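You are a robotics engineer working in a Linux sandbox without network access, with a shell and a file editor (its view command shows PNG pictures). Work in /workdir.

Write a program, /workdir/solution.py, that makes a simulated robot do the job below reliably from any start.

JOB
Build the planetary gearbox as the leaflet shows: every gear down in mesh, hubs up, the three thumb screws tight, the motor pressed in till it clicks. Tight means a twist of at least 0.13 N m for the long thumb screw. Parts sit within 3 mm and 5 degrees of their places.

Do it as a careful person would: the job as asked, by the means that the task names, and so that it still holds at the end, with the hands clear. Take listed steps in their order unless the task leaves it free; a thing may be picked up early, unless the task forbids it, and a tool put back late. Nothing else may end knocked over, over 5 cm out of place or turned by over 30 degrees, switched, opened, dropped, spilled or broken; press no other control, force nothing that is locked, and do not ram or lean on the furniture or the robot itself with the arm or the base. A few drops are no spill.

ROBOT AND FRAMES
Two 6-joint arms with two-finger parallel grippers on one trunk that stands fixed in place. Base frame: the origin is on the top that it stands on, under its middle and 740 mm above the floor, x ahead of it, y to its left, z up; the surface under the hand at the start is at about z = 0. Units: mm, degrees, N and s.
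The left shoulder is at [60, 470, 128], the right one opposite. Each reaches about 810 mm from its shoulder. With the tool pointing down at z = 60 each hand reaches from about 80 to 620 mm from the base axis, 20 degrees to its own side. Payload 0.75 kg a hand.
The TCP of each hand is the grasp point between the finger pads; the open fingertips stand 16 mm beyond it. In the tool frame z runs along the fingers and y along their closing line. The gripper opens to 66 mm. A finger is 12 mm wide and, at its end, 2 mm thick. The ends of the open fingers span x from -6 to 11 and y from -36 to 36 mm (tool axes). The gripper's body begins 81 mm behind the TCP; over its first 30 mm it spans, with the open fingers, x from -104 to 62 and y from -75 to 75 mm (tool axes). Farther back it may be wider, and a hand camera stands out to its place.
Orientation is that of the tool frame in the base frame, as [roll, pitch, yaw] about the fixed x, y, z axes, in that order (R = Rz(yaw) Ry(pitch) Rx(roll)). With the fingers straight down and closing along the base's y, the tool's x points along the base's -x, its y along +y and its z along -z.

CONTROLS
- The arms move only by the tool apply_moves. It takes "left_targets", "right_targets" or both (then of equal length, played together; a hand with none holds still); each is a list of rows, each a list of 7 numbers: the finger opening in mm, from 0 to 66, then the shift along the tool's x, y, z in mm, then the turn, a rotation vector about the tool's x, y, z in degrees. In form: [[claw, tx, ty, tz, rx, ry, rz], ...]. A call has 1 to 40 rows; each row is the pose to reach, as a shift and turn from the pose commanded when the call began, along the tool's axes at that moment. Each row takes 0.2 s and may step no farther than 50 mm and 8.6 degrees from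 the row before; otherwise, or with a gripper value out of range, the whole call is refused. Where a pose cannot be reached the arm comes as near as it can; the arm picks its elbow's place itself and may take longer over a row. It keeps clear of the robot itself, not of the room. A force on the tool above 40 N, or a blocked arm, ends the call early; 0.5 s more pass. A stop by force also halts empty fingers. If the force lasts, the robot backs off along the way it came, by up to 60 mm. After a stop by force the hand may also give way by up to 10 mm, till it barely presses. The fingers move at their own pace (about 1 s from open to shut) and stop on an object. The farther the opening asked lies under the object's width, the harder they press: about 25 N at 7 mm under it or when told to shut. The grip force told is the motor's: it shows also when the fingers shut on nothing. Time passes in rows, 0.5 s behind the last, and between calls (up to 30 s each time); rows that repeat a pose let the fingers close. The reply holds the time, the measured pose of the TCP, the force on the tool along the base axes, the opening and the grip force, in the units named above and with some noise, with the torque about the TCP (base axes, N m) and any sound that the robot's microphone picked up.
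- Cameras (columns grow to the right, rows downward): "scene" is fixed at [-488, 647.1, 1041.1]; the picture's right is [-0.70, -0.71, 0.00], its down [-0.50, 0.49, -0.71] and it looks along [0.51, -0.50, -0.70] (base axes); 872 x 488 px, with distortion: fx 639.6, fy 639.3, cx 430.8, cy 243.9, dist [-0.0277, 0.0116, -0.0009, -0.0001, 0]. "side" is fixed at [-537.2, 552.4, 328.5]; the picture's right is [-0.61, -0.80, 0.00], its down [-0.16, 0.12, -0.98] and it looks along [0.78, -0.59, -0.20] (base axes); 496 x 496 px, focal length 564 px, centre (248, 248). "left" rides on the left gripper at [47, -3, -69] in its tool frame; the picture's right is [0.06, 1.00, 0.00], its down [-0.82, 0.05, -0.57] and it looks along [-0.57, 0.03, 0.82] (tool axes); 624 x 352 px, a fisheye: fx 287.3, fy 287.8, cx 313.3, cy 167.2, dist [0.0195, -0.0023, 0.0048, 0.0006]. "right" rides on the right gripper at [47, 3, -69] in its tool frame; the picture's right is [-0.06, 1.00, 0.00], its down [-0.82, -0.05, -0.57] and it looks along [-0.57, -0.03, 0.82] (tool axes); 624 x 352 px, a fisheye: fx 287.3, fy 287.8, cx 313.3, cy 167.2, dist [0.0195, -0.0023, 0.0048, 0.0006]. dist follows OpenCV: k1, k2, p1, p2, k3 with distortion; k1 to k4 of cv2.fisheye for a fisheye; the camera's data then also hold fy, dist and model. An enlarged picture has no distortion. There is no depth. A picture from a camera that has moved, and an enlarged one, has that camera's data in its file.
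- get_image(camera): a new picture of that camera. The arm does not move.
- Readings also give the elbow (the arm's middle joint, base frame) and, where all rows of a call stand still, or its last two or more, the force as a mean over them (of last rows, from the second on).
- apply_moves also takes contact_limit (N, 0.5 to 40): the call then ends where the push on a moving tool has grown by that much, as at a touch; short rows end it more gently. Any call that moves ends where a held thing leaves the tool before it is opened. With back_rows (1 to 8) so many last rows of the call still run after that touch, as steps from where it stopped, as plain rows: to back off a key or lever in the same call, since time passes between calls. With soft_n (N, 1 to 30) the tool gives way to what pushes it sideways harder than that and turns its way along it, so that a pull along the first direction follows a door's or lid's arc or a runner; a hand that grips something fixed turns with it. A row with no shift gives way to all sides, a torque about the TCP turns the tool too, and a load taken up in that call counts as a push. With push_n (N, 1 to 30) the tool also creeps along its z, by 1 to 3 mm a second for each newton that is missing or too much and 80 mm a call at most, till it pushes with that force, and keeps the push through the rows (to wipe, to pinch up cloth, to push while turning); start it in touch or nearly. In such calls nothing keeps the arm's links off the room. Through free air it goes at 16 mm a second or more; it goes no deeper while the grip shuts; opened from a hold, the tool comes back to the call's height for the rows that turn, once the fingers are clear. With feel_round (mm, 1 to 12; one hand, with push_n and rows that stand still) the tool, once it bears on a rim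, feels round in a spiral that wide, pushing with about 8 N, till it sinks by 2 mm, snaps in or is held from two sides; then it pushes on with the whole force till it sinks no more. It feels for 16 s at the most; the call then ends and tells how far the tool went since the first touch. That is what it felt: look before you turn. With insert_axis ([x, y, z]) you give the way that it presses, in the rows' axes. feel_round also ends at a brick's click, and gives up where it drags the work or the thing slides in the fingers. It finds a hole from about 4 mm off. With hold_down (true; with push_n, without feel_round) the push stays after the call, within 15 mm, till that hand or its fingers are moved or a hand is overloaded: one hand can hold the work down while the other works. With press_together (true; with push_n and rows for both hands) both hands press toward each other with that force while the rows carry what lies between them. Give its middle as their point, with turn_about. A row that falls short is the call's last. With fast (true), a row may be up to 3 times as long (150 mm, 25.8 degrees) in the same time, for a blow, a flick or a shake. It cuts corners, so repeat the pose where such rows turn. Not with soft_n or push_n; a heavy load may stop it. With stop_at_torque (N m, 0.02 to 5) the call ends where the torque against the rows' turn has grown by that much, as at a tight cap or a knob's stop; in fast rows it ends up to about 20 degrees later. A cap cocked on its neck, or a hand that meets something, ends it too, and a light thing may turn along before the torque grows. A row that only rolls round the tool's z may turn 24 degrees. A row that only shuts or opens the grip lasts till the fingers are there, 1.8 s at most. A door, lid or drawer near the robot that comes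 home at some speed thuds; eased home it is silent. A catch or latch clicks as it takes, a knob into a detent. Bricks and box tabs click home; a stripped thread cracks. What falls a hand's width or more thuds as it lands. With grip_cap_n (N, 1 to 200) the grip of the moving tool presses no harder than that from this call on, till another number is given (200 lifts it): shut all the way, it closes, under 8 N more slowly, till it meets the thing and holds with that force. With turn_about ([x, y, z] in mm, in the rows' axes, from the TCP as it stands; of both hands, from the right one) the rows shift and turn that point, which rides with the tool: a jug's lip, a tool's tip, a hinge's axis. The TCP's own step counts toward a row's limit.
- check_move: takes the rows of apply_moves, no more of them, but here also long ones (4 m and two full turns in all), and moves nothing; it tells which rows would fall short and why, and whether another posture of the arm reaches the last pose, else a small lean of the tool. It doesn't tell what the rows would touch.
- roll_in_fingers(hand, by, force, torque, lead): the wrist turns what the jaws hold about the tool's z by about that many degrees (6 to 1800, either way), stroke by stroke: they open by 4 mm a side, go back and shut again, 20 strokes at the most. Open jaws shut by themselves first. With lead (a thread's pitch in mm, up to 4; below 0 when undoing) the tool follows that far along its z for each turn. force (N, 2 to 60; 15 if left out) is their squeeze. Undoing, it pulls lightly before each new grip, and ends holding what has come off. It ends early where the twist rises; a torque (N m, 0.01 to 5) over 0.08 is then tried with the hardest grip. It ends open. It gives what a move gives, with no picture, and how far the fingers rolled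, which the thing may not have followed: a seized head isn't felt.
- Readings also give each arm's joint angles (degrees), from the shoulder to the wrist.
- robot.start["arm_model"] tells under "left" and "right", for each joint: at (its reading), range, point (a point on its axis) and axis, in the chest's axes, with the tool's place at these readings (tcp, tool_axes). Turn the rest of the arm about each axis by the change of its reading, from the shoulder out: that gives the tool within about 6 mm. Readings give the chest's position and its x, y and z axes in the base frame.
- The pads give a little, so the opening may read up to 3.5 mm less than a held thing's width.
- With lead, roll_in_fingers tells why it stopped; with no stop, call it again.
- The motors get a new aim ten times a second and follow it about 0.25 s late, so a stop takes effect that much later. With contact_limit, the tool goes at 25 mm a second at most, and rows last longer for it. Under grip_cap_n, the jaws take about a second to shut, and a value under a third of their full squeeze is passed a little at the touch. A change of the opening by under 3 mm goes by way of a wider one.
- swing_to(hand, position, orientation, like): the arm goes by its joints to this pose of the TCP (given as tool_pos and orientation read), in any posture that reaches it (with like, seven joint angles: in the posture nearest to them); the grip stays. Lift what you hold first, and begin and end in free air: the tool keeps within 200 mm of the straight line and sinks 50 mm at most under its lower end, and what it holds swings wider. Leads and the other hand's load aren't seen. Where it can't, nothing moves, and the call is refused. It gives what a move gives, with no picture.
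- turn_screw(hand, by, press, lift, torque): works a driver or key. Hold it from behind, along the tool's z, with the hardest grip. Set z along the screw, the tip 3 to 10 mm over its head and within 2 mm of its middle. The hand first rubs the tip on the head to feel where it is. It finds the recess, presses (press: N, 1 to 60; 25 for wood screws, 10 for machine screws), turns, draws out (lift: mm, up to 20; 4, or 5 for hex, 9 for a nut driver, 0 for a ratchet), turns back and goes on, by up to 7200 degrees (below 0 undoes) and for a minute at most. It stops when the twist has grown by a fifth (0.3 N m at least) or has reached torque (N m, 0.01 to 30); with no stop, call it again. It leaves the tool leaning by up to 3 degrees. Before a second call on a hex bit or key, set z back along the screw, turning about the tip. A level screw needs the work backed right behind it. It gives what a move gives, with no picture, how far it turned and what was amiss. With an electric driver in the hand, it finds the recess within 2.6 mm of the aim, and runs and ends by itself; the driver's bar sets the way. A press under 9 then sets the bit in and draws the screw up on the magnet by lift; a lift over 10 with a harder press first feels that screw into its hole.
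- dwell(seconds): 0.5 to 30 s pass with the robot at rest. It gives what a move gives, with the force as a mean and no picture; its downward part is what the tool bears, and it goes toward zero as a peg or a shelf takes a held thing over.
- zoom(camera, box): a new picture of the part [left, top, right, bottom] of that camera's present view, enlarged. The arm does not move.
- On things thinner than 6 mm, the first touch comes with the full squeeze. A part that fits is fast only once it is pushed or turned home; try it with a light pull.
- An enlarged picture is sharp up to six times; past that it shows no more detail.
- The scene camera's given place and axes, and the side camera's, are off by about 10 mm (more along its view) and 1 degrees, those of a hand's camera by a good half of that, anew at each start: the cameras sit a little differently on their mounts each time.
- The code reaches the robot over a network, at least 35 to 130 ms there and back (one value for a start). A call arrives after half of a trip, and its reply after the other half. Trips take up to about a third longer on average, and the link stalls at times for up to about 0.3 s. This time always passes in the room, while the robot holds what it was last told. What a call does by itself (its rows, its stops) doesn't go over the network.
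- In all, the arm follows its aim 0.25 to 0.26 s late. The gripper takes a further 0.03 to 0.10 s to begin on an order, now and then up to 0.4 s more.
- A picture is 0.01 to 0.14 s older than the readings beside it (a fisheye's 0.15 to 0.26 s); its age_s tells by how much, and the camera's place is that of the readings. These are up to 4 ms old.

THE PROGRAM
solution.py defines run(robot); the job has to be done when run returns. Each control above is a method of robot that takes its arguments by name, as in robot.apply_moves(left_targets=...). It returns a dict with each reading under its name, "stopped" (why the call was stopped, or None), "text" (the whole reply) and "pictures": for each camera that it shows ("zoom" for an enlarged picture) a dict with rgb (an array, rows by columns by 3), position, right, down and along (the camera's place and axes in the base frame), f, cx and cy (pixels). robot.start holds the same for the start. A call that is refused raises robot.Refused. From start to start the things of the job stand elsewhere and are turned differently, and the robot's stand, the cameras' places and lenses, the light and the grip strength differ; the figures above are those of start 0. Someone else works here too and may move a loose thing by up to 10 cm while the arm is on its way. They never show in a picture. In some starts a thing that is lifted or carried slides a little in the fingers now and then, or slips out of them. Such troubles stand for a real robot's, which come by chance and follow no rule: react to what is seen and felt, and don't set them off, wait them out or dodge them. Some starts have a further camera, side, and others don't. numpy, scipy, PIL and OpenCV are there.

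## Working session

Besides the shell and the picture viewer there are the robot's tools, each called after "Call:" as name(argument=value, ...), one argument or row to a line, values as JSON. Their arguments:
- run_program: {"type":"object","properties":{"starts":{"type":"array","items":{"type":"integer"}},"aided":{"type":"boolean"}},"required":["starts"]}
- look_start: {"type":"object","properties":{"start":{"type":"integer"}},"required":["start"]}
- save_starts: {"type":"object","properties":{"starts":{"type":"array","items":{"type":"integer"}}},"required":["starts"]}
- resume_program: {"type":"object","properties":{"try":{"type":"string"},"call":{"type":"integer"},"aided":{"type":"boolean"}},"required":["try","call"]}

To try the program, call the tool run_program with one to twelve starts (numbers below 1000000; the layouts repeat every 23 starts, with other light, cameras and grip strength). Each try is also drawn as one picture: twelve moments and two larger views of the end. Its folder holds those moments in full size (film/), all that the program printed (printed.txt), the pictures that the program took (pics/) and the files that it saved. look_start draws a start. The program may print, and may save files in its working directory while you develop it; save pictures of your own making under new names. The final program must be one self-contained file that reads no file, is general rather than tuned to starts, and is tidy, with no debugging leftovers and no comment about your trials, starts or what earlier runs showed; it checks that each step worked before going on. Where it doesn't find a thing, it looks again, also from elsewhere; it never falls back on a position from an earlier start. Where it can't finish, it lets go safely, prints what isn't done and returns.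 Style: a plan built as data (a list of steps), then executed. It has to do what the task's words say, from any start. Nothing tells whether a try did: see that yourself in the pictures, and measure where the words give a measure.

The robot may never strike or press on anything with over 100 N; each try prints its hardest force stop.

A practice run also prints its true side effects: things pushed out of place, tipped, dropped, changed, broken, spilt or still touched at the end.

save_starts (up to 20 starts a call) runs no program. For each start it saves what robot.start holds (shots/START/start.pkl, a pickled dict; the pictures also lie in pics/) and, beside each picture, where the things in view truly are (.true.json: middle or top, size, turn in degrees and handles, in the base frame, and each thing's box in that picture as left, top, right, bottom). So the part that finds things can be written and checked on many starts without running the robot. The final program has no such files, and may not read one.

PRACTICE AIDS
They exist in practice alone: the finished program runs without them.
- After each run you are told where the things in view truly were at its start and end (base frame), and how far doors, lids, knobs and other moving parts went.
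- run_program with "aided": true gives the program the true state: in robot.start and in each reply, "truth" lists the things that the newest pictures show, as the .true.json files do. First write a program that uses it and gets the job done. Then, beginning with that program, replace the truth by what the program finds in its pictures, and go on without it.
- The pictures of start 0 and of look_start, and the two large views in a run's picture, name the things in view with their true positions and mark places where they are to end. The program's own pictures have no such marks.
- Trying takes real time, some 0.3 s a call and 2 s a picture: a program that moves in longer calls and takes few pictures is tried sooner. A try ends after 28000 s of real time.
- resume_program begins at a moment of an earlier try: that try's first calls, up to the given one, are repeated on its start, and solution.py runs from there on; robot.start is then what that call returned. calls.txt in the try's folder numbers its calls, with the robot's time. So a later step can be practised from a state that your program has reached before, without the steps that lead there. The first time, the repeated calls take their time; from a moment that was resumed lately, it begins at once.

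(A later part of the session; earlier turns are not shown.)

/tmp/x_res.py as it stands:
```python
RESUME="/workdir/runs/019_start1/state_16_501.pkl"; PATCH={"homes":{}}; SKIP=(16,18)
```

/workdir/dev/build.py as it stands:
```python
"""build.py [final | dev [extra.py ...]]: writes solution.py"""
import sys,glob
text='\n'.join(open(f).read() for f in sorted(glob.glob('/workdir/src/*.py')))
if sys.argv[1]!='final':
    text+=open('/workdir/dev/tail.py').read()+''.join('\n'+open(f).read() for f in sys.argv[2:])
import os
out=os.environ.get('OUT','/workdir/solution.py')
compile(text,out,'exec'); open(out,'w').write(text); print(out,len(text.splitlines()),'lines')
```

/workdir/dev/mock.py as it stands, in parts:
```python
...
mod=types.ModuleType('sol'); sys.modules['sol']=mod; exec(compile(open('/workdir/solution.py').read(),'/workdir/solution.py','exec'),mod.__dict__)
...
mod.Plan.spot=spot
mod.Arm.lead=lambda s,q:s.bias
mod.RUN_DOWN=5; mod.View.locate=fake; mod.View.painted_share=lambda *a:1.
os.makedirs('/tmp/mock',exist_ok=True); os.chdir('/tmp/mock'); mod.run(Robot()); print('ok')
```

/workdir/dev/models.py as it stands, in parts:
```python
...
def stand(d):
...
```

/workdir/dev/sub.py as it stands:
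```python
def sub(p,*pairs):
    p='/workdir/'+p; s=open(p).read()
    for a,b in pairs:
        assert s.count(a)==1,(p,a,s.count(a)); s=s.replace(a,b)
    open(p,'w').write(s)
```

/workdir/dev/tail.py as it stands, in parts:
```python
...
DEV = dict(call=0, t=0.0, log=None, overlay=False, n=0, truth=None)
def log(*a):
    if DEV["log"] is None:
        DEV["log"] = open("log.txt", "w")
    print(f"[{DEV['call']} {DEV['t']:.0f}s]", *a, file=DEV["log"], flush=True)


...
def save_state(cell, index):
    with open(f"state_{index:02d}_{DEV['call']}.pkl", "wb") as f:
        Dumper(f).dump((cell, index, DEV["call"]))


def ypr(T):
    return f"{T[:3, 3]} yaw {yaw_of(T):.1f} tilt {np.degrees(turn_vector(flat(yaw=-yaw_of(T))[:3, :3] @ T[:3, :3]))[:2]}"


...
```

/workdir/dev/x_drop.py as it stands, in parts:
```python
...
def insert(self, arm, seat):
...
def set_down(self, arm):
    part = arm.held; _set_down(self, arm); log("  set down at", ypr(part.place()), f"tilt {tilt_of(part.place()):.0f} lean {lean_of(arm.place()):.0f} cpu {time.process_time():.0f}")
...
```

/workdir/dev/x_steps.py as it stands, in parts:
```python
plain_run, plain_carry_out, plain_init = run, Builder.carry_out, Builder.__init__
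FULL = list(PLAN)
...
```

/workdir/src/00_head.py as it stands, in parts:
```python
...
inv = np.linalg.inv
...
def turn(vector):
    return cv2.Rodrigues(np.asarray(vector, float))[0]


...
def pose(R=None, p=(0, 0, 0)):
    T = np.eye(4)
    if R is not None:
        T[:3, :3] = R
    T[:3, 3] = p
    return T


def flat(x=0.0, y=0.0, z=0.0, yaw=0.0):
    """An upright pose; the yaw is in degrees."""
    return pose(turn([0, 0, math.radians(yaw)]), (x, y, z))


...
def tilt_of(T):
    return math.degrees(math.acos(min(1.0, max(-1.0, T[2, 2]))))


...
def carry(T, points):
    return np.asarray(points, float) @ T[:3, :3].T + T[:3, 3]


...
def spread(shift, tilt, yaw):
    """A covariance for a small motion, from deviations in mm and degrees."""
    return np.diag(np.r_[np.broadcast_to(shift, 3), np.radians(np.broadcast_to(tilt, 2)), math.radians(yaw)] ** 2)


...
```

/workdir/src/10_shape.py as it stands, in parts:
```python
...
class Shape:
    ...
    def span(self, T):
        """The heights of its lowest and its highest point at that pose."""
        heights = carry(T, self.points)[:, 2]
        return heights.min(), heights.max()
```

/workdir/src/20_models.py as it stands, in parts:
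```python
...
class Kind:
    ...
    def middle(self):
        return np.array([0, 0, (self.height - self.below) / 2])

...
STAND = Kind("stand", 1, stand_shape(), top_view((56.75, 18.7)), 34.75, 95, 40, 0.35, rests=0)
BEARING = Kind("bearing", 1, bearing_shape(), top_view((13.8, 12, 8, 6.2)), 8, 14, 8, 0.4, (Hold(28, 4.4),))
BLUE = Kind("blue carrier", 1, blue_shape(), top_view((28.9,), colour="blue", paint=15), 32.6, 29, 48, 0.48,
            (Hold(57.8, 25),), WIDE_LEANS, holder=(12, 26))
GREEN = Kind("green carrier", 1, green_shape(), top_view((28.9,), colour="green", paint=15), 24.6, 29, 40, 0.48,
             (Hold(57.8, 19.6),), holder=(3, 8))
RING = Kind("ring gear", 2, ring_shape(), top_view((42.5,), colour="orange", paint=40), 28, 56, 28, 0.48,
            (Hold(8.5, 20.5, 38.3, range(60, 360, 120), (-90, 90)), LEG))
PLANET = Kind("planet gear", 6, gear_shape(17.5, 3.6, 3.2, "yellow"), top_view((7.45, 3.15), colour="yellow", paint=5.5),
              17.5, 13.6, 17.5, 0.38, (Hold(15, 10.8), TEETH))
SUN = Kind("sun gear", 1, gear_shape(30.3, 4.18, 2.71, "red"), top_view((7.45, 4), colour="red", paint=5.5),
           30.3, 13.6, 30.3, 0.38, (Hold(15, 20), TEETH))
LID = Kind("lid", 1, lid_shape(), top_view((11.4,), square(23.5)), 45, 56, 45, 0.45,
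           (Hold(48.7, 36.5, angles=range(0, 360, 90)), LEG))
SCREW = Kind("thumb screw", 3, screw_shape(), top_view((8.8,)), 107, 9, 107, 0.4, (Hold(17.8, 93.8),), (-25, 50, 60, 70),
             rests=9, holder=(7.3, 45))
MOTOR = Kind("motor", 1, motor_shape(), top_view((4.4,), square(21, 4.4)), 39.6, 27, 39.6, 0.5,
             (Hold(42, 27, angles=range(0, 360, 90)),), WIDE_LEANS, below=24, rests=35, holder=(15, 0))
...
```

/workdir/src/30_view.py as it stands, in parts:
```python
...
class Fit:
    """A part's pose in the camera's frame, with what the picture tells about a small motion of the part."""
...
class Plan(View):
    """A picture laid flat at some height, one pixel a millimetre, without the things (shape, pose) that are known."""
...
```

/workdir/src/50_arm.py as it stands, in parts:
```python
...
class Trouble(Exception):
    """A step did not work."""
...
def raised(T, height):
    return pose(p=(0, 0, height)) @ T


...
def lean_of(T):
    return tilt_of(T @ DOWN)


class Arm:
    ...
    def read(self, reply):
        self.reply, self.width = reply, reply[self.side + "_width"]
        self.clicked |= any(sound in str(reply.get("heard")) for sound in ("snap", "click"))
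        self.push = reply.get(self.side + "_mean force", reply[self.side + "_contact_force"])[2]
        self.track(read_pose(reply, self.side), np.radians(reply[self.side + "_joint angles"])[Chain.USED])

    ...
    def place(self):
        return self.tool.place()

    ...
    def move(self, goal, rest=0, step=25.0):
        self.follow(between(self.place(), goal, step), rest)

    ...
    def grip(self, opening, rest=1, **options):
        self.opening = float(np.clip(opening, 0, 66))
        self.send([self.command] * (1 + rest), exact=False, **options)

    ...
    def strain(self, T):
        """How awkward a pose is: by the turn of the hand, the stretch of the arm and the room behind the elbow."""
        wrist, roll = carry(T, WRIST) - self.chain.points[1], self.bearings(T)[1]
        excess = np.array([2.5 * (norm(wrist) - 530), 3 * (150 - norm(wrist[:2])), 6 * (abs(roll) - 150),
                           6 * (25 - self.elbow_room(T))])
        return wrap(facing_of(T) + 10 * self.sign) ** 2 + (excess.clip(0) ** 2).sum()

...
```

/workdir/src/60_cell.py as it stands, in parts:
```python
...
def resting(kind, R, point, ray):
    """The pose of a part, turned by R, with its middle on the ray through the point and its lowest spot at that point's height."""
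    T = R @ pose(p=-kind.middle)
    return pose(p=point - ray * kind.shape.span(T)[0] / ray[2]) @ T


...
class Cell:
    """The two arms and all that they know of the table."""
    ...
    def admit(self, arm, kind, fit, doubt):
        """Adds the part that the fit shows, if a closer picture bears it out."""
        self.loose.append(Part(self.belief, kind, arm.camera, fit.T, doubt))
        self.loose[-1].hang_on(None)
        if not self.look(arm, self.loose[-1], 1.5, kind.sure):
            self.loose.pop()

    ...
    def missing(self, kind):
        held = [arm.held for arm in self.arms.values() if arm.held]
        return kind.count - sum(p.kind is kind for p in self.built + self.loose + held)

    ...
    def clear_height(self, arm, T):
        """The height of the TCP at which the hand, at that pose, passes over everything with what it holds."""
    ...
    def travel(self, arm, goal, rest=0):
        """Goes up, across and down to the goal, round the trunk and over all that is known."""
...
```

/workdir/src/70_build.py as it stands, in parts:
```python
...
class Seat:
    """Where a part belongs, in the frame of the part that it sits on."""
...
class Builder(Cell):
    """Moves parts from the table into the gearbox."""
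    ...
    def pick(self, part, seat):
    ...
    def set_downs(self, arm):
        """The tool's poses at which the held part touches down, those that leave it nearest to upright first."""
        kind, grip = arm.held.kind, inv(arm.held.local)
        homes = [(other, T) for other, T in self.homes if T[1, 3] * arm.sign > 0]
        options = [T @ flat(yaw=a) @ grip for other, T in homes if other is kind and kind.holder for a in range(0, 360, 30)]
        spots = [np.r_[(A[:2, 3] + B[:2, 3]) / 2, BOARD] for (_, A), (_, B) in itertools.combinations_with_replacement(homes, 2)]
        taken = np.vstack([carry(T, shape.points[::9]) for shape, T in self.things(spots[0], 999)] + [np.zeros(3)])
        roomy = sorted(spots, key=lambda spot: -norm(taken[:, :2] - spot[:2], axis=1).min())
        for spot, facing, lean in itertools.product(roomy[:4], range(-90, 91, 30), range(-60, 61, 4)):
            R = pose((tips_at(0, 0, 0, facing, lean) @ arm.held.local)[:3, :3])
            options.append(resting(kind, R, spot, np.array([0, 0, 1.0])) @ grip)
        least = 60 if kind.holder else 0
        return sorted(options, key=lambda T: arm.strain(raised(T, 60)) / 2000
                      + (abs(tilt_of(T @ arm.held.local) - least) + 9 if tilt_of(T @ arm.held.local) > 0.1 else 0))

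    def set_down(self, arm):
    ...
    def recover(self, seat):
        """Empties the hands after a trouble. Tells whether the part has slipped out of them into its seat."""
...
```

```bash
cd /workdir && cat > dev/x_tumble.py <<'E'


# practice only: lets parts fall, and tries to get them into a usable grip again
HEIGHTS = {BEARING: 36.7, BLUE: 18.6, RING: 32.2, PLANET: 51, GREEN: 51, SUN: 76, LID: 82, SCREW: 31, MOTOR: 116}
GATES = {SCREW: (85.6,), BLUE: (26.3,)}
WORD = {BEARING: "bearing", BLUE: "blue", RING: "ring gear", PLANET: "planet gear", GREEN: "green", SUN: "sun", LID: "lid", SCREW: "screw", MOTOR: "motor"}
_note = note
def note(name, k, reply):
    _note(name, k, reply)
    if name == "zoom" and DEV.get("word"):
        for t in reply.get("truth") or []:
            if DEV["word"] in t["name"] and (t.get("tilt", 0) > 3 or DEV["word"] not in ("planet gear", "screw", "ring gear")):
                text = f"TRUTH {t['name']} {t.get('centre')} tilt {t.get('tilt')} z {t.get('foot_top_z')}"
                if DEV.get("truth") != text:
                    log("     ", text)
                DEV["truth"] = text


def tumble(cell, kind, rng):
    seat = Seat(kind, STAND, (48 if kind is SCREW else 0, 0, HEIGHTS[kind]), GATES.get(kind, (10,)))
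    DEV["word"] = WORD[kind]
    arm = cell.pick(cell.find(kind), seat)
    shut, T, S = arm.opening, arm.place(), cell.stand.place()
    aim = np.r_[S[0, 3] - rng.uniform(-10, 50), arm.sign * rng.uniform(150, 290), T[2, 3]]
    goal = pose(p=aim - T[:3, 3]) @ T @ pose(turn([0, math.radians(rng.uniform(-35, 30)), 0]))
    cell.travel(arm, raised(goal, max(cell.clear_height(arm, goal) - goal[2, 3], 0)), rest=2)
    log("DROP", kind.name, ypr(arm.held.place()))
    arm.grip(66, rest=3); arm.move(raised(arm.place(), 30)); arm.grip(shut, rest=3)
    cell.recover(seat)
    def act(cell, seat):
        arm = cell.pick(cell.find(kind) if kind.count == 1 else fallen(cell, kind), seat)
        if arm.facing is None:
            raise Trouble("not yet upright")
        log("RESULT good", kind.name, f"lean {lean_of(inv(arm.held.local)):.0f}")
        cell.set_down(arm)
    plain_carry_out(cell, act, seat, 6)


def fallen(cell, kind):
    count = len(cell.loose); cell.find(kind)
    if cell.missing(kind) > 0 and not any(p.kind is kind and tilt_of(p.place()) > 10 for p in cell.loose):
        raise Trouble("fallen one not found")
    return max((p for p in cell.loose if p.kind is kind), key=lambda p: (tilt_of(p.place()) > 10, p.slots.start))


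def tumbles(cell, _):
    seed = int(abs(sum(cell.arms["left"].robot.start["left_tool_pos"]) * 1000)) + globals().get("SEED", 0)
    rng = np.random.default_rng(seed)
    pool = globals().get("POOL") or [BLUE, GREEN, PLANET, SUN, SCREW, MOTOR, BLUE, GREEN, PLANET, SCREW, MOTOR, RING, LID, BEARING]
    kinds = list(dict.fromkeys(pool[i] for i in rng.permutation(len(pool))))
    for kind in kinds:
        if time.time() - DEV["t0"] > globals().get("LIMIT", 1200):
            break
        save_state(cell, 1)
        log("===== TUMBLE", kind.name, "real", round(time.time() - DEV["t0"]))
        try:
            tumble(cell, kind, rng)
        except Trouble as e:
            log("RESULT bad", kind.name, e)
            with contextlib.suppress(Trouble):
                cell.recover(Seat(kind, STAND, (0, 0, 500), (10,)))
        except Exception:
            log("RESULT crash", traceback.format_exc())
            break
FULL[1:] = [("tumbles", tumbles, None)]
_find = Cell.find
def find(self, kind):
    DEV["scans"] = 0
    return _find(self, kind)
Cell.find = Builder.find = find
_scan = Builder.scan
def scan(self, x, y):
    DEV["scans"] = DEV.get("scans", 0) + 1
    if DEV["scans"] <= 4 or not self.homes:
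        _scan(self, x, y)
Builder.scan = scan
E
python3 dev/build.py dev dev/x_drop.py dev/x_steps.py dev/x_tumble.py && timeout 500 python3 dev/mock.py | cut -c1-200; grep -A12 "crash" /tmp/mock/log.txt | tail -20; grep "RESULT\|TROUBLE" /tmp/mock/log.txt | head -20
```

```text
/workdir/solution.py 2214 lines
The gearbox is built.
cpu 4
ok
[85 0s] RESULT crash Traceback (most recent call last):
  File "/workdir/solution.py", line 2195, in tumbles
    tumble(cell, kind, rng)
    ~~~~~~^^^^^^^^^^^^^^^^^
  File "/workdir/solution.py", line 2174, in tumble
    plain_carry_out(cell, act, seat, 6)
    ~~~~~~~~~~~~~~~^^^^^^^^^^^^^^^^^^^^
  File "/workdir/solution.py", line 1856, in carry_out
    return act(self, seat)
  File "/workdir/solution.py", line 2169, in act
    arm = cell.pick(cell.find(kind) if kind.count == 1 else fallen(cell, kind), seat)
                    ~~~~~~~~~^^^^^^
  File "/workdir/solution.py", line 2207, in find
[85 0s] RESULT crash Traceback (most recent call last):
```

```bash
cd /workdir && tail -14 /tmp/mock/log.txt
```

```text
  File "/workdir/solution.py", line 1348, in hunt
    heaps = Plan(view, camera, BOARD + 10, known).heaps(kind.shape.colour, kind.size, 5)
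  File "/workdir/solution.py", line 2101, in heaps
    out = _heaps(self, *a); log("      heaps", a, np.round(out, 2).tolist()); return out
  File "/workdir/solution.py", line 792, in heaps
    scores = cv2.GaussianBlur(self.colour(colour) * self.shown, (0, 0), 0.6 * size)
                              ~~~~~~~~~~~^^^^^^^^
  File "/workdir/solution.py", line 575, in colour
    if name not in self._colours:
                   ^^^^^^^^^^^^^
AttributeError: 'Plan' object has no attribute '_colours'. Did you mean: 'colour'?

[86 0s]   travel left to [200. 320. 205.] yaw 0 miss [ 0. -0.  0.]
[86 0s] END real 2
```

```bash
cd /workdir && python3 - <<'E'
p='dev/mock.py'; s=open(p).read()
s=s.replace("mod.Arm.lead=","""STABLE={'bearing':[0],'blue carrier':[50,180],'green carrier':[0,45,180],'ring gear':[0,180],'planet gear':[0,90,121,180],'sun gear':[0,105,180],'lid':[0,180],'thumb screw':[93],'motor':[90,180]}
FELL={}; RNG=np.random.default_rng(int(os.environ.get('SEED',0))); CAM={}
_forget=mod.Builder.forget
def forget(b,part):
    _forget(b,part); k=part.kind; T=part.place(); st=STABLE[k.name]; a,t,c=R.from_matrix(T[:3,:3]).as_euler('ZYZ',degrees=True)
    high=k.shape.span(T)[0]>14
    if high: a,t=RNG.uniform(0,360),RNG.choice([x for x in st if x] or [0])
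    elif not(k.holder and t<5): t=min(st,key=lambda x:abs(x-t))
    FELL[k]=T if k.holder and t<5 and not high else mod.resting(k,mod.pose(R.from_euler('ZYZ',(a,t,c),degrees=True).as_matrix()),np.r_[part.middle()[:2],9],np.array([0,0,1.]))
    if hasattr(mod,'log'): mod.log('  MOCK lies',k.name,mod.carry(FELL[k],k.middle),'tilt',t,'azimuth',round(a))
mod.Builder.forget=forget
def identify(b,arm,kind,point,level):
    if kind in FELL: b.admit(arm,kind,mod.Fit(np.linalg.inv(arm.camera.place())@FELL.pop(kind),np.eye(6),.9,100),mod.spread(4,3,3))
mod.Cell.identify=identify
mod.Plan.heaps=lambda s,*a:[(.5,*(s.corner+260))]
mod.Arm.lead=""")
s=s.replace("os.chdir('/tmp/mock');","os.chdir('/tmp/mock'); mod.SEED=int(os.environ.get('SEED',0));")
open(p,'w').write(s)
E
timeout 550 python3 dev/mock.py 2>&1 | cut -c1-200; grep -A22 "crash" /tmp/mock/log.txt | tail -8; grep "RESULT\|TROUBLE\|MOCK\|choose_grip\|set down\|=====" /tmp/mock/log.txt | cut -c1-170 | head -90
```

```text
/workdir/solution.py:2006: UserWarning: Gimbal lock detected. Setting third angle to zero since it is not possible to uniquely determine all angles.
  out = plain(self, *a, **k)
The gearbox is built.
cpu 16
ok
[0 0s] ===== 0 finding the stand and the parts real 0
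[62 0s] ===== 1 tumbles real 2
[62 0s] ===== TUMBLE green carrier real 2
[65 0s]   choose_grip w 57.8 lean in part 0 take [ 95.  230.   27.6] facing -15 lean 0 put facing -15.000000000000282 cpu 3.2
[83 0s]   MOCK lies green carrier [ 95. 230.  27.] tilt 6.66741856717226e-14 azimuth 0
[83 0s]   set down at [ 95. 230.   7.] yaw 0.0 tilt [-0. -0.] tilt 0 lean 0 cpu 4
[88 0s]   choose_grip w 57.8 lean in part 0 take [ 95.  230.   26.6] facing -15 lean 0 put facing -15.000000000000282 cpu 4.0
[96 0s] RESULT good green carrier lean 0
[102 0s]   MOCK lies green carrier [ 95. 230.  27.] tilt 6.757635750153645e-14 azimuth 0
[102 0s]   set down at [ 95. 230.   7.] yaw 0.0 tilt [-0. -0.] tilt 0 lean 0 cpu 4
[102 0s] ===== TUMBLE thumb screw real 3
[105 0s]   choose_grip w 17.8 lean in part 25 take [ 180.74 -364.28  103.13] facing -60 lean 25 put facing 4.2857142857140165 cpu 4.5
[123 0s]   MOCK lies thumb screw [  56.  -355.    61.5] tilt 6.636754732967225e-14 azimuth 30
[123 0s]   set down at [  56. -355.    8.] yaw 30.0 tilt [-0.  0.] tilt 0 lean 25 cpu 5
[129 0s]   choose_grip w 17.8 lean in part 25 take [  57.28 -355.74  102.13] facing -30 lean 25 put facing 4.2857142857140165 cpu 5.4
[137 0s] RESULT good thumb screw lean 25
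[143 0s]   MOCK lies thumb screw [  56.  -355.    61.5] tilt 8.557446164446486e-14 azimuth 30
[143 0s]   set down at [  56. -355.    8.] yaw 30.0 tilt [-0. -0.] tilt 0 lean 25 cpu 6
[143 0s] ===== TUMBLE planet gear real 4
[145 0s]   choose_grip w 15 lean in part 0 take [ 123.  -140.    18.8] facing 15 lean 0 put facing 14.999999999999712 cpu 6.0
[163 0s]   MOCK lies planet gear [ 182.5  -295.     17.75] tilt 0 azimuth -15
[163 0s]   set down at [ 182.5 -295.     8. ] yaw -15.0 tilt [ 0. -0.] tilt 0 lean 0 cpu 6
[169 0s]   choose_grip w 15 lean in part 0 take [ 182.5 -295.    19.8] facing 15 lean 0 put facing -3.2178341239680575e-13 cpu 6.9
[177 0s] RESULT good planet gear lean 0
[183 0s]   MOCK lies planet gear [ 182.5  -295.     17.75] tilt 0 azimuth -30
[183 0s]   set down at [ 182.5 -295.     8. ] yaw -30.0 tilt [ 0. -0.] tilt 0 lean 0 cpu 7
[183 0s] ===== TUMBLE sun gear real 5
[186 0s]   choose_grip w 15 lean in part 0 take [137. 140.  28.] facing -15 lean 0 put facing -15.000000000000282 cpu 7.6
[204 0s]   MOCK lies sun gear [137.   140.    24.15] tilt 0 azimuth 15
[204 0s]   set down at [137. 140.   8.] yaw 15.0 tilt [0. 0.] tilt 0 lean 0 cpu 8
[210 0s]   choose_grip w 15 lean in part 0 take [137. 140.  29.] facing -15 lean 0 put facing -3.217834123968057e-13 cpu 8.4
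[218 0s] RESULT good sun gear lean 0
[224 0s]   MOCK lies sun gear [137.   140.    24.15] tilt 0 azimuth 30
[224 0s]   set down at [137. 140.   8.] yaw 30.0 tilt [-0. -0.] tilt 0 lean 0 cpu 9
[224 0s] ===== TUMBLE motor real 6
[227 0s]   choose_grip w 42 lean in part 0 take [ 250. -330.   62.] facing -0 lean 0 put facing -2.868256666091659e-13 cpu 9.0
[245 0s]   MOCK lies motor [ 250.  -330.    41.8] tilt 4.606087421217822e-14 azimuth 0
[245 0s]   set down at [ 250. -330.   34.] yaw -0.0 tilt [-0. -0.] tilt 0 lean 0 cpu 9
[251 0s]   choose_grip w 42 lean in part 0 take [ 250. -330.   61.] facing -0 lean 0 put facing -2.868256666091659e-13 cpu 9.8
[259 0s] RESULT good motor lean 0
[265 0s]   MOCK lies motor [ 250.  -330.    41.8] tilt 4.7856236931165644e-14 azimuth 0
[265 0s]   set down at [ 250. -330.   34.] yaw -0.0 tilt [-0. -0.] tilt 0 lean 0 cpu 10
[265 0s] ===== TUMBLE blue carrier real 6
[268 0s]   choose_grip w 57.8 lean in part 0 take [ 95. 330.  33.] facing -15 lean 0 put facing -15.000000000000282 cpu 10.4
[286 0s]   MOCK lies blue carrier [162.5 251.   32. ] tilt 6.848738086424768e-14 azimuth 15
[286 0s]   set down at [162.5 251.    8. ] yaw 15.0 tilt [-0. -0.] tilt 0 lean 0 cpu 11
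[292 0s]   choose_grip w 57.8 lean in part 0 take [162.5 251.   33. ] facing -15 lean 0 put facing -30.000000000000316 cpu 11.2
[300 0s] RESULT good blue carrier lean 0
[306 0s]   MOCK lies blue carrier [ 95. 330.  31.] tilt 6.53680356820168e-14 azimuth 30
[306 0s]   set down at [ 95. 330.   7.] yaw 30.0 tilt [-0. -0.] tilt 0 lean 0 cpu 12
[306 0s] ===== TUMBLE lid real 7
[309 0s]   choose_grip w 48.7 lean in part 0 take [ 234.  -188.    44.5] facing -0 lean 0 put facing -2.868256666091659e-13 cpu 11.8
[327 0s]   MOCK lies lid [ 234.  -188.    28.5] tilt 0 azimuth 0
[327 0s]   set down at [ 234. -188.    5.] yaw 0.0 tilt [ 0. -0.] tilt 0 lean 0 cpu 12
[333 0s]   choose_grip w 48.7 lean in part 0 take [ 234.  -188.    42.5] facing 0 lean 0 put facing -2.868256666091659e-13 cpu 12.7
[341 0s] RESULT good lid lean 0
[347 0s]   MOCK lies lid [ 234.  -188.    28.5] tilt 0 azimuth 0
[347 0s]   set down at [ 234. -188.    5.] yaw 0.0 tilt [-0. -0.] tilt 0 lean 0 cpu 13
[347 0s] ===== TUMBLE bearing real 8
[350 0s]   choose_grip w 28 lean in part 0 take [ 75.  140.   12.4] facing -15 lean 0 put facing -15.000000000000282 cpu 13.3
[368 0s]   MOCK lies bearing [ 75.  140.   12.5] tilt 0 azimuth 15
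[368 0s]   set down at [ 75.  140.    7.5] yaw 15.0 tilt [-0.  0.] tilt 0 lean 0 cpu 14
[374 0s]   choose_grip w 28 lean in part 0 take [ 75.  140.   12.9] facing -15 lean 0 put facing -15.00000000000032 cpu 14.1
[382 0s] RESULT good bearing lean 0
[388 0s]   MOCK lies bearing [ 75.  140.   12.5] tilt 0 azimuth 30
[388 0s]   set down at [ 75.  140.    7.5] yaw 30.0 tilt [ 0. -0.] tilt 0 lean 0 cpu 14
[388 0s] ===== TUMBLE ring gear real 9
[390 0s]   choose_grip w 8.5 lean in part 0 take [249.15 205.17  28.5 ] facing -30 lean 0 put facing -30.00000000000029 cpu 14.6
[408 0s]   MOCK lies ring gear [230.  172.   19.8] tilt 0 azimuth 30
[408 0s]   set down at [230.  172.    4.8] yaw 30.0 tilt [ 0. -0.] tilt 0 lean 0 cpu 15
[414 0s]   choose_grip w 8.5 lean in part 0 take [230.  210.3  26.3] facing 0 lean 0 put facing -30.00000000000029 cpu 15.5
[422 0s] RESULT good ring gear lean 0
[428 0s]   MOCK lies ring gear [230.  172.   19.8] tilt 0 azimuth 30
[428 0s]   set down at [230.  172.    4.8] yaw 30.0 tilt [-0. -0.] tilt 0 lean 0 cpu 16
```

```bash
cd /workdir && python3 - <<'E'
import sys; sys.path.insert(0,'/workdir/dev')
from sub import sub
sub('src/70_build.py',
("""        options = [T @ flat(yaw=a) @ grip for other, T in homes if other is kind and kind.holder for a in range(0, 360, 30)]
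""","""        options = [(0, T @ flat(yaw=a) @ grip) for other, T in homes if other is kind and kind.holder for a in range(0, 360, 30)]
"""),
("""            options.append(resting(kind, R, spot, np.array([0, 0, 1.0])) @ grip)
        least = 60 if kind.holder else 0
        return sorted(options, key=lambda T: arm.strain(raised(T, 60)) / 2000
                      + (abs(tilt_of(T @ arm.held.local) - least) + 9 if tilt_of(T @ arm.held.local) > 0.1 else 0))
""","""            cost = 9 + abs(tilt_of(R) - 55) if kind.holder else tilt_of(R)
            options.append((cost, resting(kind, R, spot, np.array([0, 0, 1.0])) @ grip))
        return [T for _, T in sorted(options, key=lambda option: option[0] + arm.strain(raised(option[1], 60)) / 2000)]
"""))
sub('dev/x_tumble.py',("    cell.recover(seat)\n    def act","    arm.width = min(arm.width, arm.opening)\n    cell.recover(seat)\n    def act"))
E
python3 dev/build.py dev dev/x_drop.py dev/x_steps.py dev/x_tumble.py; timeout 550 python3 -W ignore dev/mock.py 2>&1 | cut -c1-200; grep -A22 "crash" /tmp/mock/log.txt | tail -8; grep "RESULT\|TROUBLE\|MOCK\|choose_grip\|set down\|=====" /tmp/mock/log.txt | grep -v "not yet\|lean in part 0 .*lean 0 put" | cut -c1-150 | head -120
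```

```text
/workdir/solution.py 2214 lines
The gearbox is built.
cpu 35
ok
[0 0s] ===== 0 finding the stand and the parts real 0
[62 0s] ===== 1 tumbles real 2
[62 0s] ===== TUMBLE green carrier real 2
[79 0s]   MOCK lies green carrier [205.86 245.06  29.  ] tilt 180 azimuth 229
[83 0s]   choose_grip w 57.8 lean in part 140 take [205.11 247.18  23.22] facing -71 lean 40 put facing None cpu 5.1
[98 0s]   MOCK lies green carrier [152.5  224.    29.99] tilt 45 azimuth 0
[98 0s]   set down at [132.8  224.    33.11] yaw -105.0 tilt [-77.27 -20.71] tilt 80 lean 60 cpu 6
[103 0s]   choose_grip w 57.8 lean in part 10 take [152.68 224.    29.32] facing -0 lean 35 put facing -15.000000000000314 cpu 5.9
[111 0s] RESULT good green carrier lean 10
[117 0s]   MOCK lies green carrier [ 95. 230.  27.] tilt 3.3067707475002207e-12 azimuth -120
[117 0s]   set down at [ 95. 230.   7.] yaw -120.0 tilt [-0. -0.] tilt 0 lean 10 cpu 6
[117 0s] ===== TUMBLE thumb screw real 5
[120 0s]   choose_grip w 17.8 lean in part 25 take [ 180.74 -364.28  103.13] facing -60 lean 25 put facing 4.2857142857140165 cpu 6.5
[134 0s]   MOCK lies thumb screw [ 168.72 -215.35   20.79] tilt 93 azimuth 15
[138 0s]   TROUBLE in choose_grip : the thumb screw is out of reach
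[138 0s]   TROUBLE in choose_grip : the thumb screw is out of reach
[138 0s]   TROUBLE in choose_grip : the thumb screw is out of reach
[138 0s]   TROUBLE in choose_grip : the thumb screw is out of reach
[138 0s]   TROUBLE in choose_grip : the thumb screw is out of reach
[138 0s]   TROUBLE in choose_grip : the thumb screw is out of reach
[138 0s] RESULT bad thumb screw the thumb screw is out of reach
[138 0s] ===== TUMBLE planet gear real 6
[154 0s]   MOCK lies planet gear [ 137.52 -280.1    21.49] tilt 90 azimuth 6
[158 0s]   choose_grip w 27.2 lean in part 50 take [ 131.06 -280.77   18.8 ] facing -174 lean 40 put facing None cpu 9.9
[174 0s]   MOCK lies planet gear [ 147.5  -311.5    17.75] tilt 0 azimuth -90
[174 0s]   set down at [ 147.5  -309.98    9.17] yaw -105.0 tilt [-2.59  9.66] tilt 10 lean 40 cpu 10
[179 0s]   choose_grip w 15 lean in part 10 take [ 146.91 -311.66   19.85] facing 15 lean 10 put facing -3.298119941068884e-13 cpu 10.9
[187 0s] RESULT good planet gear lean 10
[193 0s]   MOCK lies planet gear [ 182.5  -295.     17.75] tilt 0 azimuth -180
[193 0s]   set down at [ 182.81 -295.      8.11] yaw -120.0 tilt [1.73 1.  ] tilt 2 lean 8 cpu 11
[193 0s] ===== TUMBLE sun gear real 9
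[210 0s]   MOCK lies sun gear [174.9  218.71  24.15] tilt 180 azimuth 293
[215 0s]   choose_grip w 27.2 lean in part 120 take [177.7  219.88  33.05] facing 23 lean 60 put facing None cpu 13.6
[229 0s]   MOCK lies sun gear [137.   140.    20.04] tilt 105 azimuth 180
[229 0s]   set down at [152.07 140.    19.53] yaw 105.0 tilt [-81.14  21.74] tilt 84 lean 36 cpu 14
[233 0s]   choose_grip w 15 lean in part 50 take [131.8  140.    15.87] facing -0 lean 55 put facing None cpu 15.4
[248 0s]   MOCK lies sun gear [162.5  251.    24.15] tilt 0 azimuth 90
[248 0s]   set down at [162.5  250.47   8.11] yaw 15.0 tilt [-1.93  0.52] tilt 2 lean 48 cpu 16
[261 0s] RESULT good sun gear lean 0
[267 0s]   MOCK lies sun gear [137.   140.    24.15] tilt 0 azimuth 30
[267 0s]   set down at [137. 140.   8.] yaw 30.0 tilt [0. 0.] tilt 0 lean 0 cpu 17
[267 0s] ===== TUMBLE motor real 13
[284 0s]   MOCK lies motor [ 193.38 -194.13   40.8 ] tilt 180 azimuth 218
[288 0s]   TROUBLE in choose_grip : the motor is out of reach
[288 0s]   TROUBLE in choose_grip : the motor is out of reach
[288 0s]   TROUBLE in choose_grip : the motor is out of reach
[288 0s]   TROUBLE in choose_grip : the motor is out of reach
[288 0s]   TROUBLE in choose_grip : the motor is out of reach
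[288 0s]   TROUBLE in choose_grip : the motor is out of reach
[288 0s] RESULT bad motor the motor is out of reach
[288 0s] ===== TUMBLE blue carrier real 15
[305 0s]   MOCK lies blue carrier [153.64 250.12  33.  ] tilt 180 azimuth 263
[309 0s]   choose_grip w 57.8 lean in part 130 take [156.3  250.48  26.25] facing 8 lean 50 put facing None cpu 20.4
[323 0s]   MOCK lies blue carrier [162.5  269.    29.07] tilt 50 azimuth -120
[323 0s]   set down at [174.38 289.58  32.82] yaw 0.0 tilt [ 71.01 -41.  ] tilt 82 lean 48 cpu 21
[328 0s]   choose_grip w 57.8 lean in part 20 take [161.65 267.53  28.94] facing 60 lean 30 put facing 59.9999999999997 cpu 21.2
[336 0s] RESULT good blue carrier lean 20
[342 0s]   MOCK lies blue carrier [ 95. 330.  31.] tilt 1.2995596297075437e-13 azimuth -60
[342 0s]   set down at [ 95. 330.   7.] yaw -60.0 tilt [ 0. -0.] tilt 0 lean 20 cpu 22
[342 0s] ===== TUMBLE lid real 18
[359 0s]   MOCK lies lid [ 213.14 -266.6    31.5 ] tilt 180 azimuth 337
[364 0s]   choose_grip w 16 lean in part 130 take [ 259.66 -286.71   38.25] facing -23 lean 50 put facing None cpu 23.5
[378 0s]   MOCK lies lid [ 123.  -140.    31.5] tilt 180 azimuth -150
[378 0s]   set down at [ 142.3  -128.86   68.41] yaw -150.0 tilt [ 0. 98.] tilt 98 lean 32 cpu 24
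[382 0s]   choose_grip w 16 lean in part 120 take [  84.06 -117.52   38.75] facing -30 lean 60 put facing None cpu 26.3
[397 0s]   MOCK lies lid [ 123.  -140.    28.5] tilt 0 azimuth 150
[397 0s]   set down at [ 139.88 -149.74   34.21] yaw 90.0 tilt [-51.96  30.  ] tilt 60 lean 60 cpu 27
[412 0s] RESULT good lid lean 0
[418 0s]   MOCK lies lid [ 123.  -140.    28.5] tilt 0 azimuth 0
[418 0s]   set down at [ 123. -140.    5.] yaw 0.0 tilt [ 0. -0.] tilt 0 lean 0 cpu 28
[418 0s] ===== TUMBLE bearing real 23
[435 0s]   MOCK lies bearing [208.81 173.58  12.5 ] tilt 0 azimuth 294
[439 0s]   TROUBLE in choose_grip : the bearing is out of reach
[439 0s]   TROUBLE in choose_grip : the bearing is out of reach
[439 0s]   TROUBLE in choose_grip : the bearing is out of reach
[439 0s]   TROUBLE in choose_grip : the bearing is out of reach
[439 0s]   TROUBLE in choose_grip : the bearing is out of reach
[439 0s]   TROUBLE in choose_grip : the bearing is out of reach
[439 0s] RESULT bad bearing the bearing is out of reach
[439 0s] ===== TUMBLE ring gear real 26
[455 0s]   MOCK lies ring gear [167.03 232.12  23.  ] tilt 180 azimuth 1
[459 0s]   choose_grip w 16 lean in part 130 take [167.9  181.45  21.25] facing -89 lean 50 put facing None cpu 31.9
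[474 0s]   MOCK lies ring gear [ 75. 140.  23.] tilt 180 azimuth -180
[474 0s]   set down at [ 89.   140.    63.93] yaw -60.0 tilt [ 77.94 -45.  ] tilt 90 lean 40 cpu 33
[478 0s]   choose_grip w 16 lean in part 130 take [125.68 140.    21.25] facing 0 lean 50 put facing None cpu 34.0
[492 0s]   MOCK lies ring gear [ 75.  140.   19.8] tilt 0 azimuth 180
[492 0s]   set down at [ 89.   140.    63.93] yaw -60.0 tilt [ 77.94 -45.  ] tilt 90 lean 40 cpu 35
[505 0s] RESULT good ring gear lean 0
[511 0s]   MOCK lies ring gear [ 75.  140.   19.8] tilt 0 azimuth -30
[511 0s]   set down at [ 75.  140.    4.8] yaw -30.0 tilt [-0. -0.] tilt 0 lean 0 cpu 35
```

```bash
cd /workdir && echo "LIMIT=1400" > /tmp/x_res.py && python3 dev/build.py dev dev/x_drop.py dev/x_steps.py dev/x_tumble.py /tmp/x_res.py
```

```text
/workdir/solution.py 2216 lines
```

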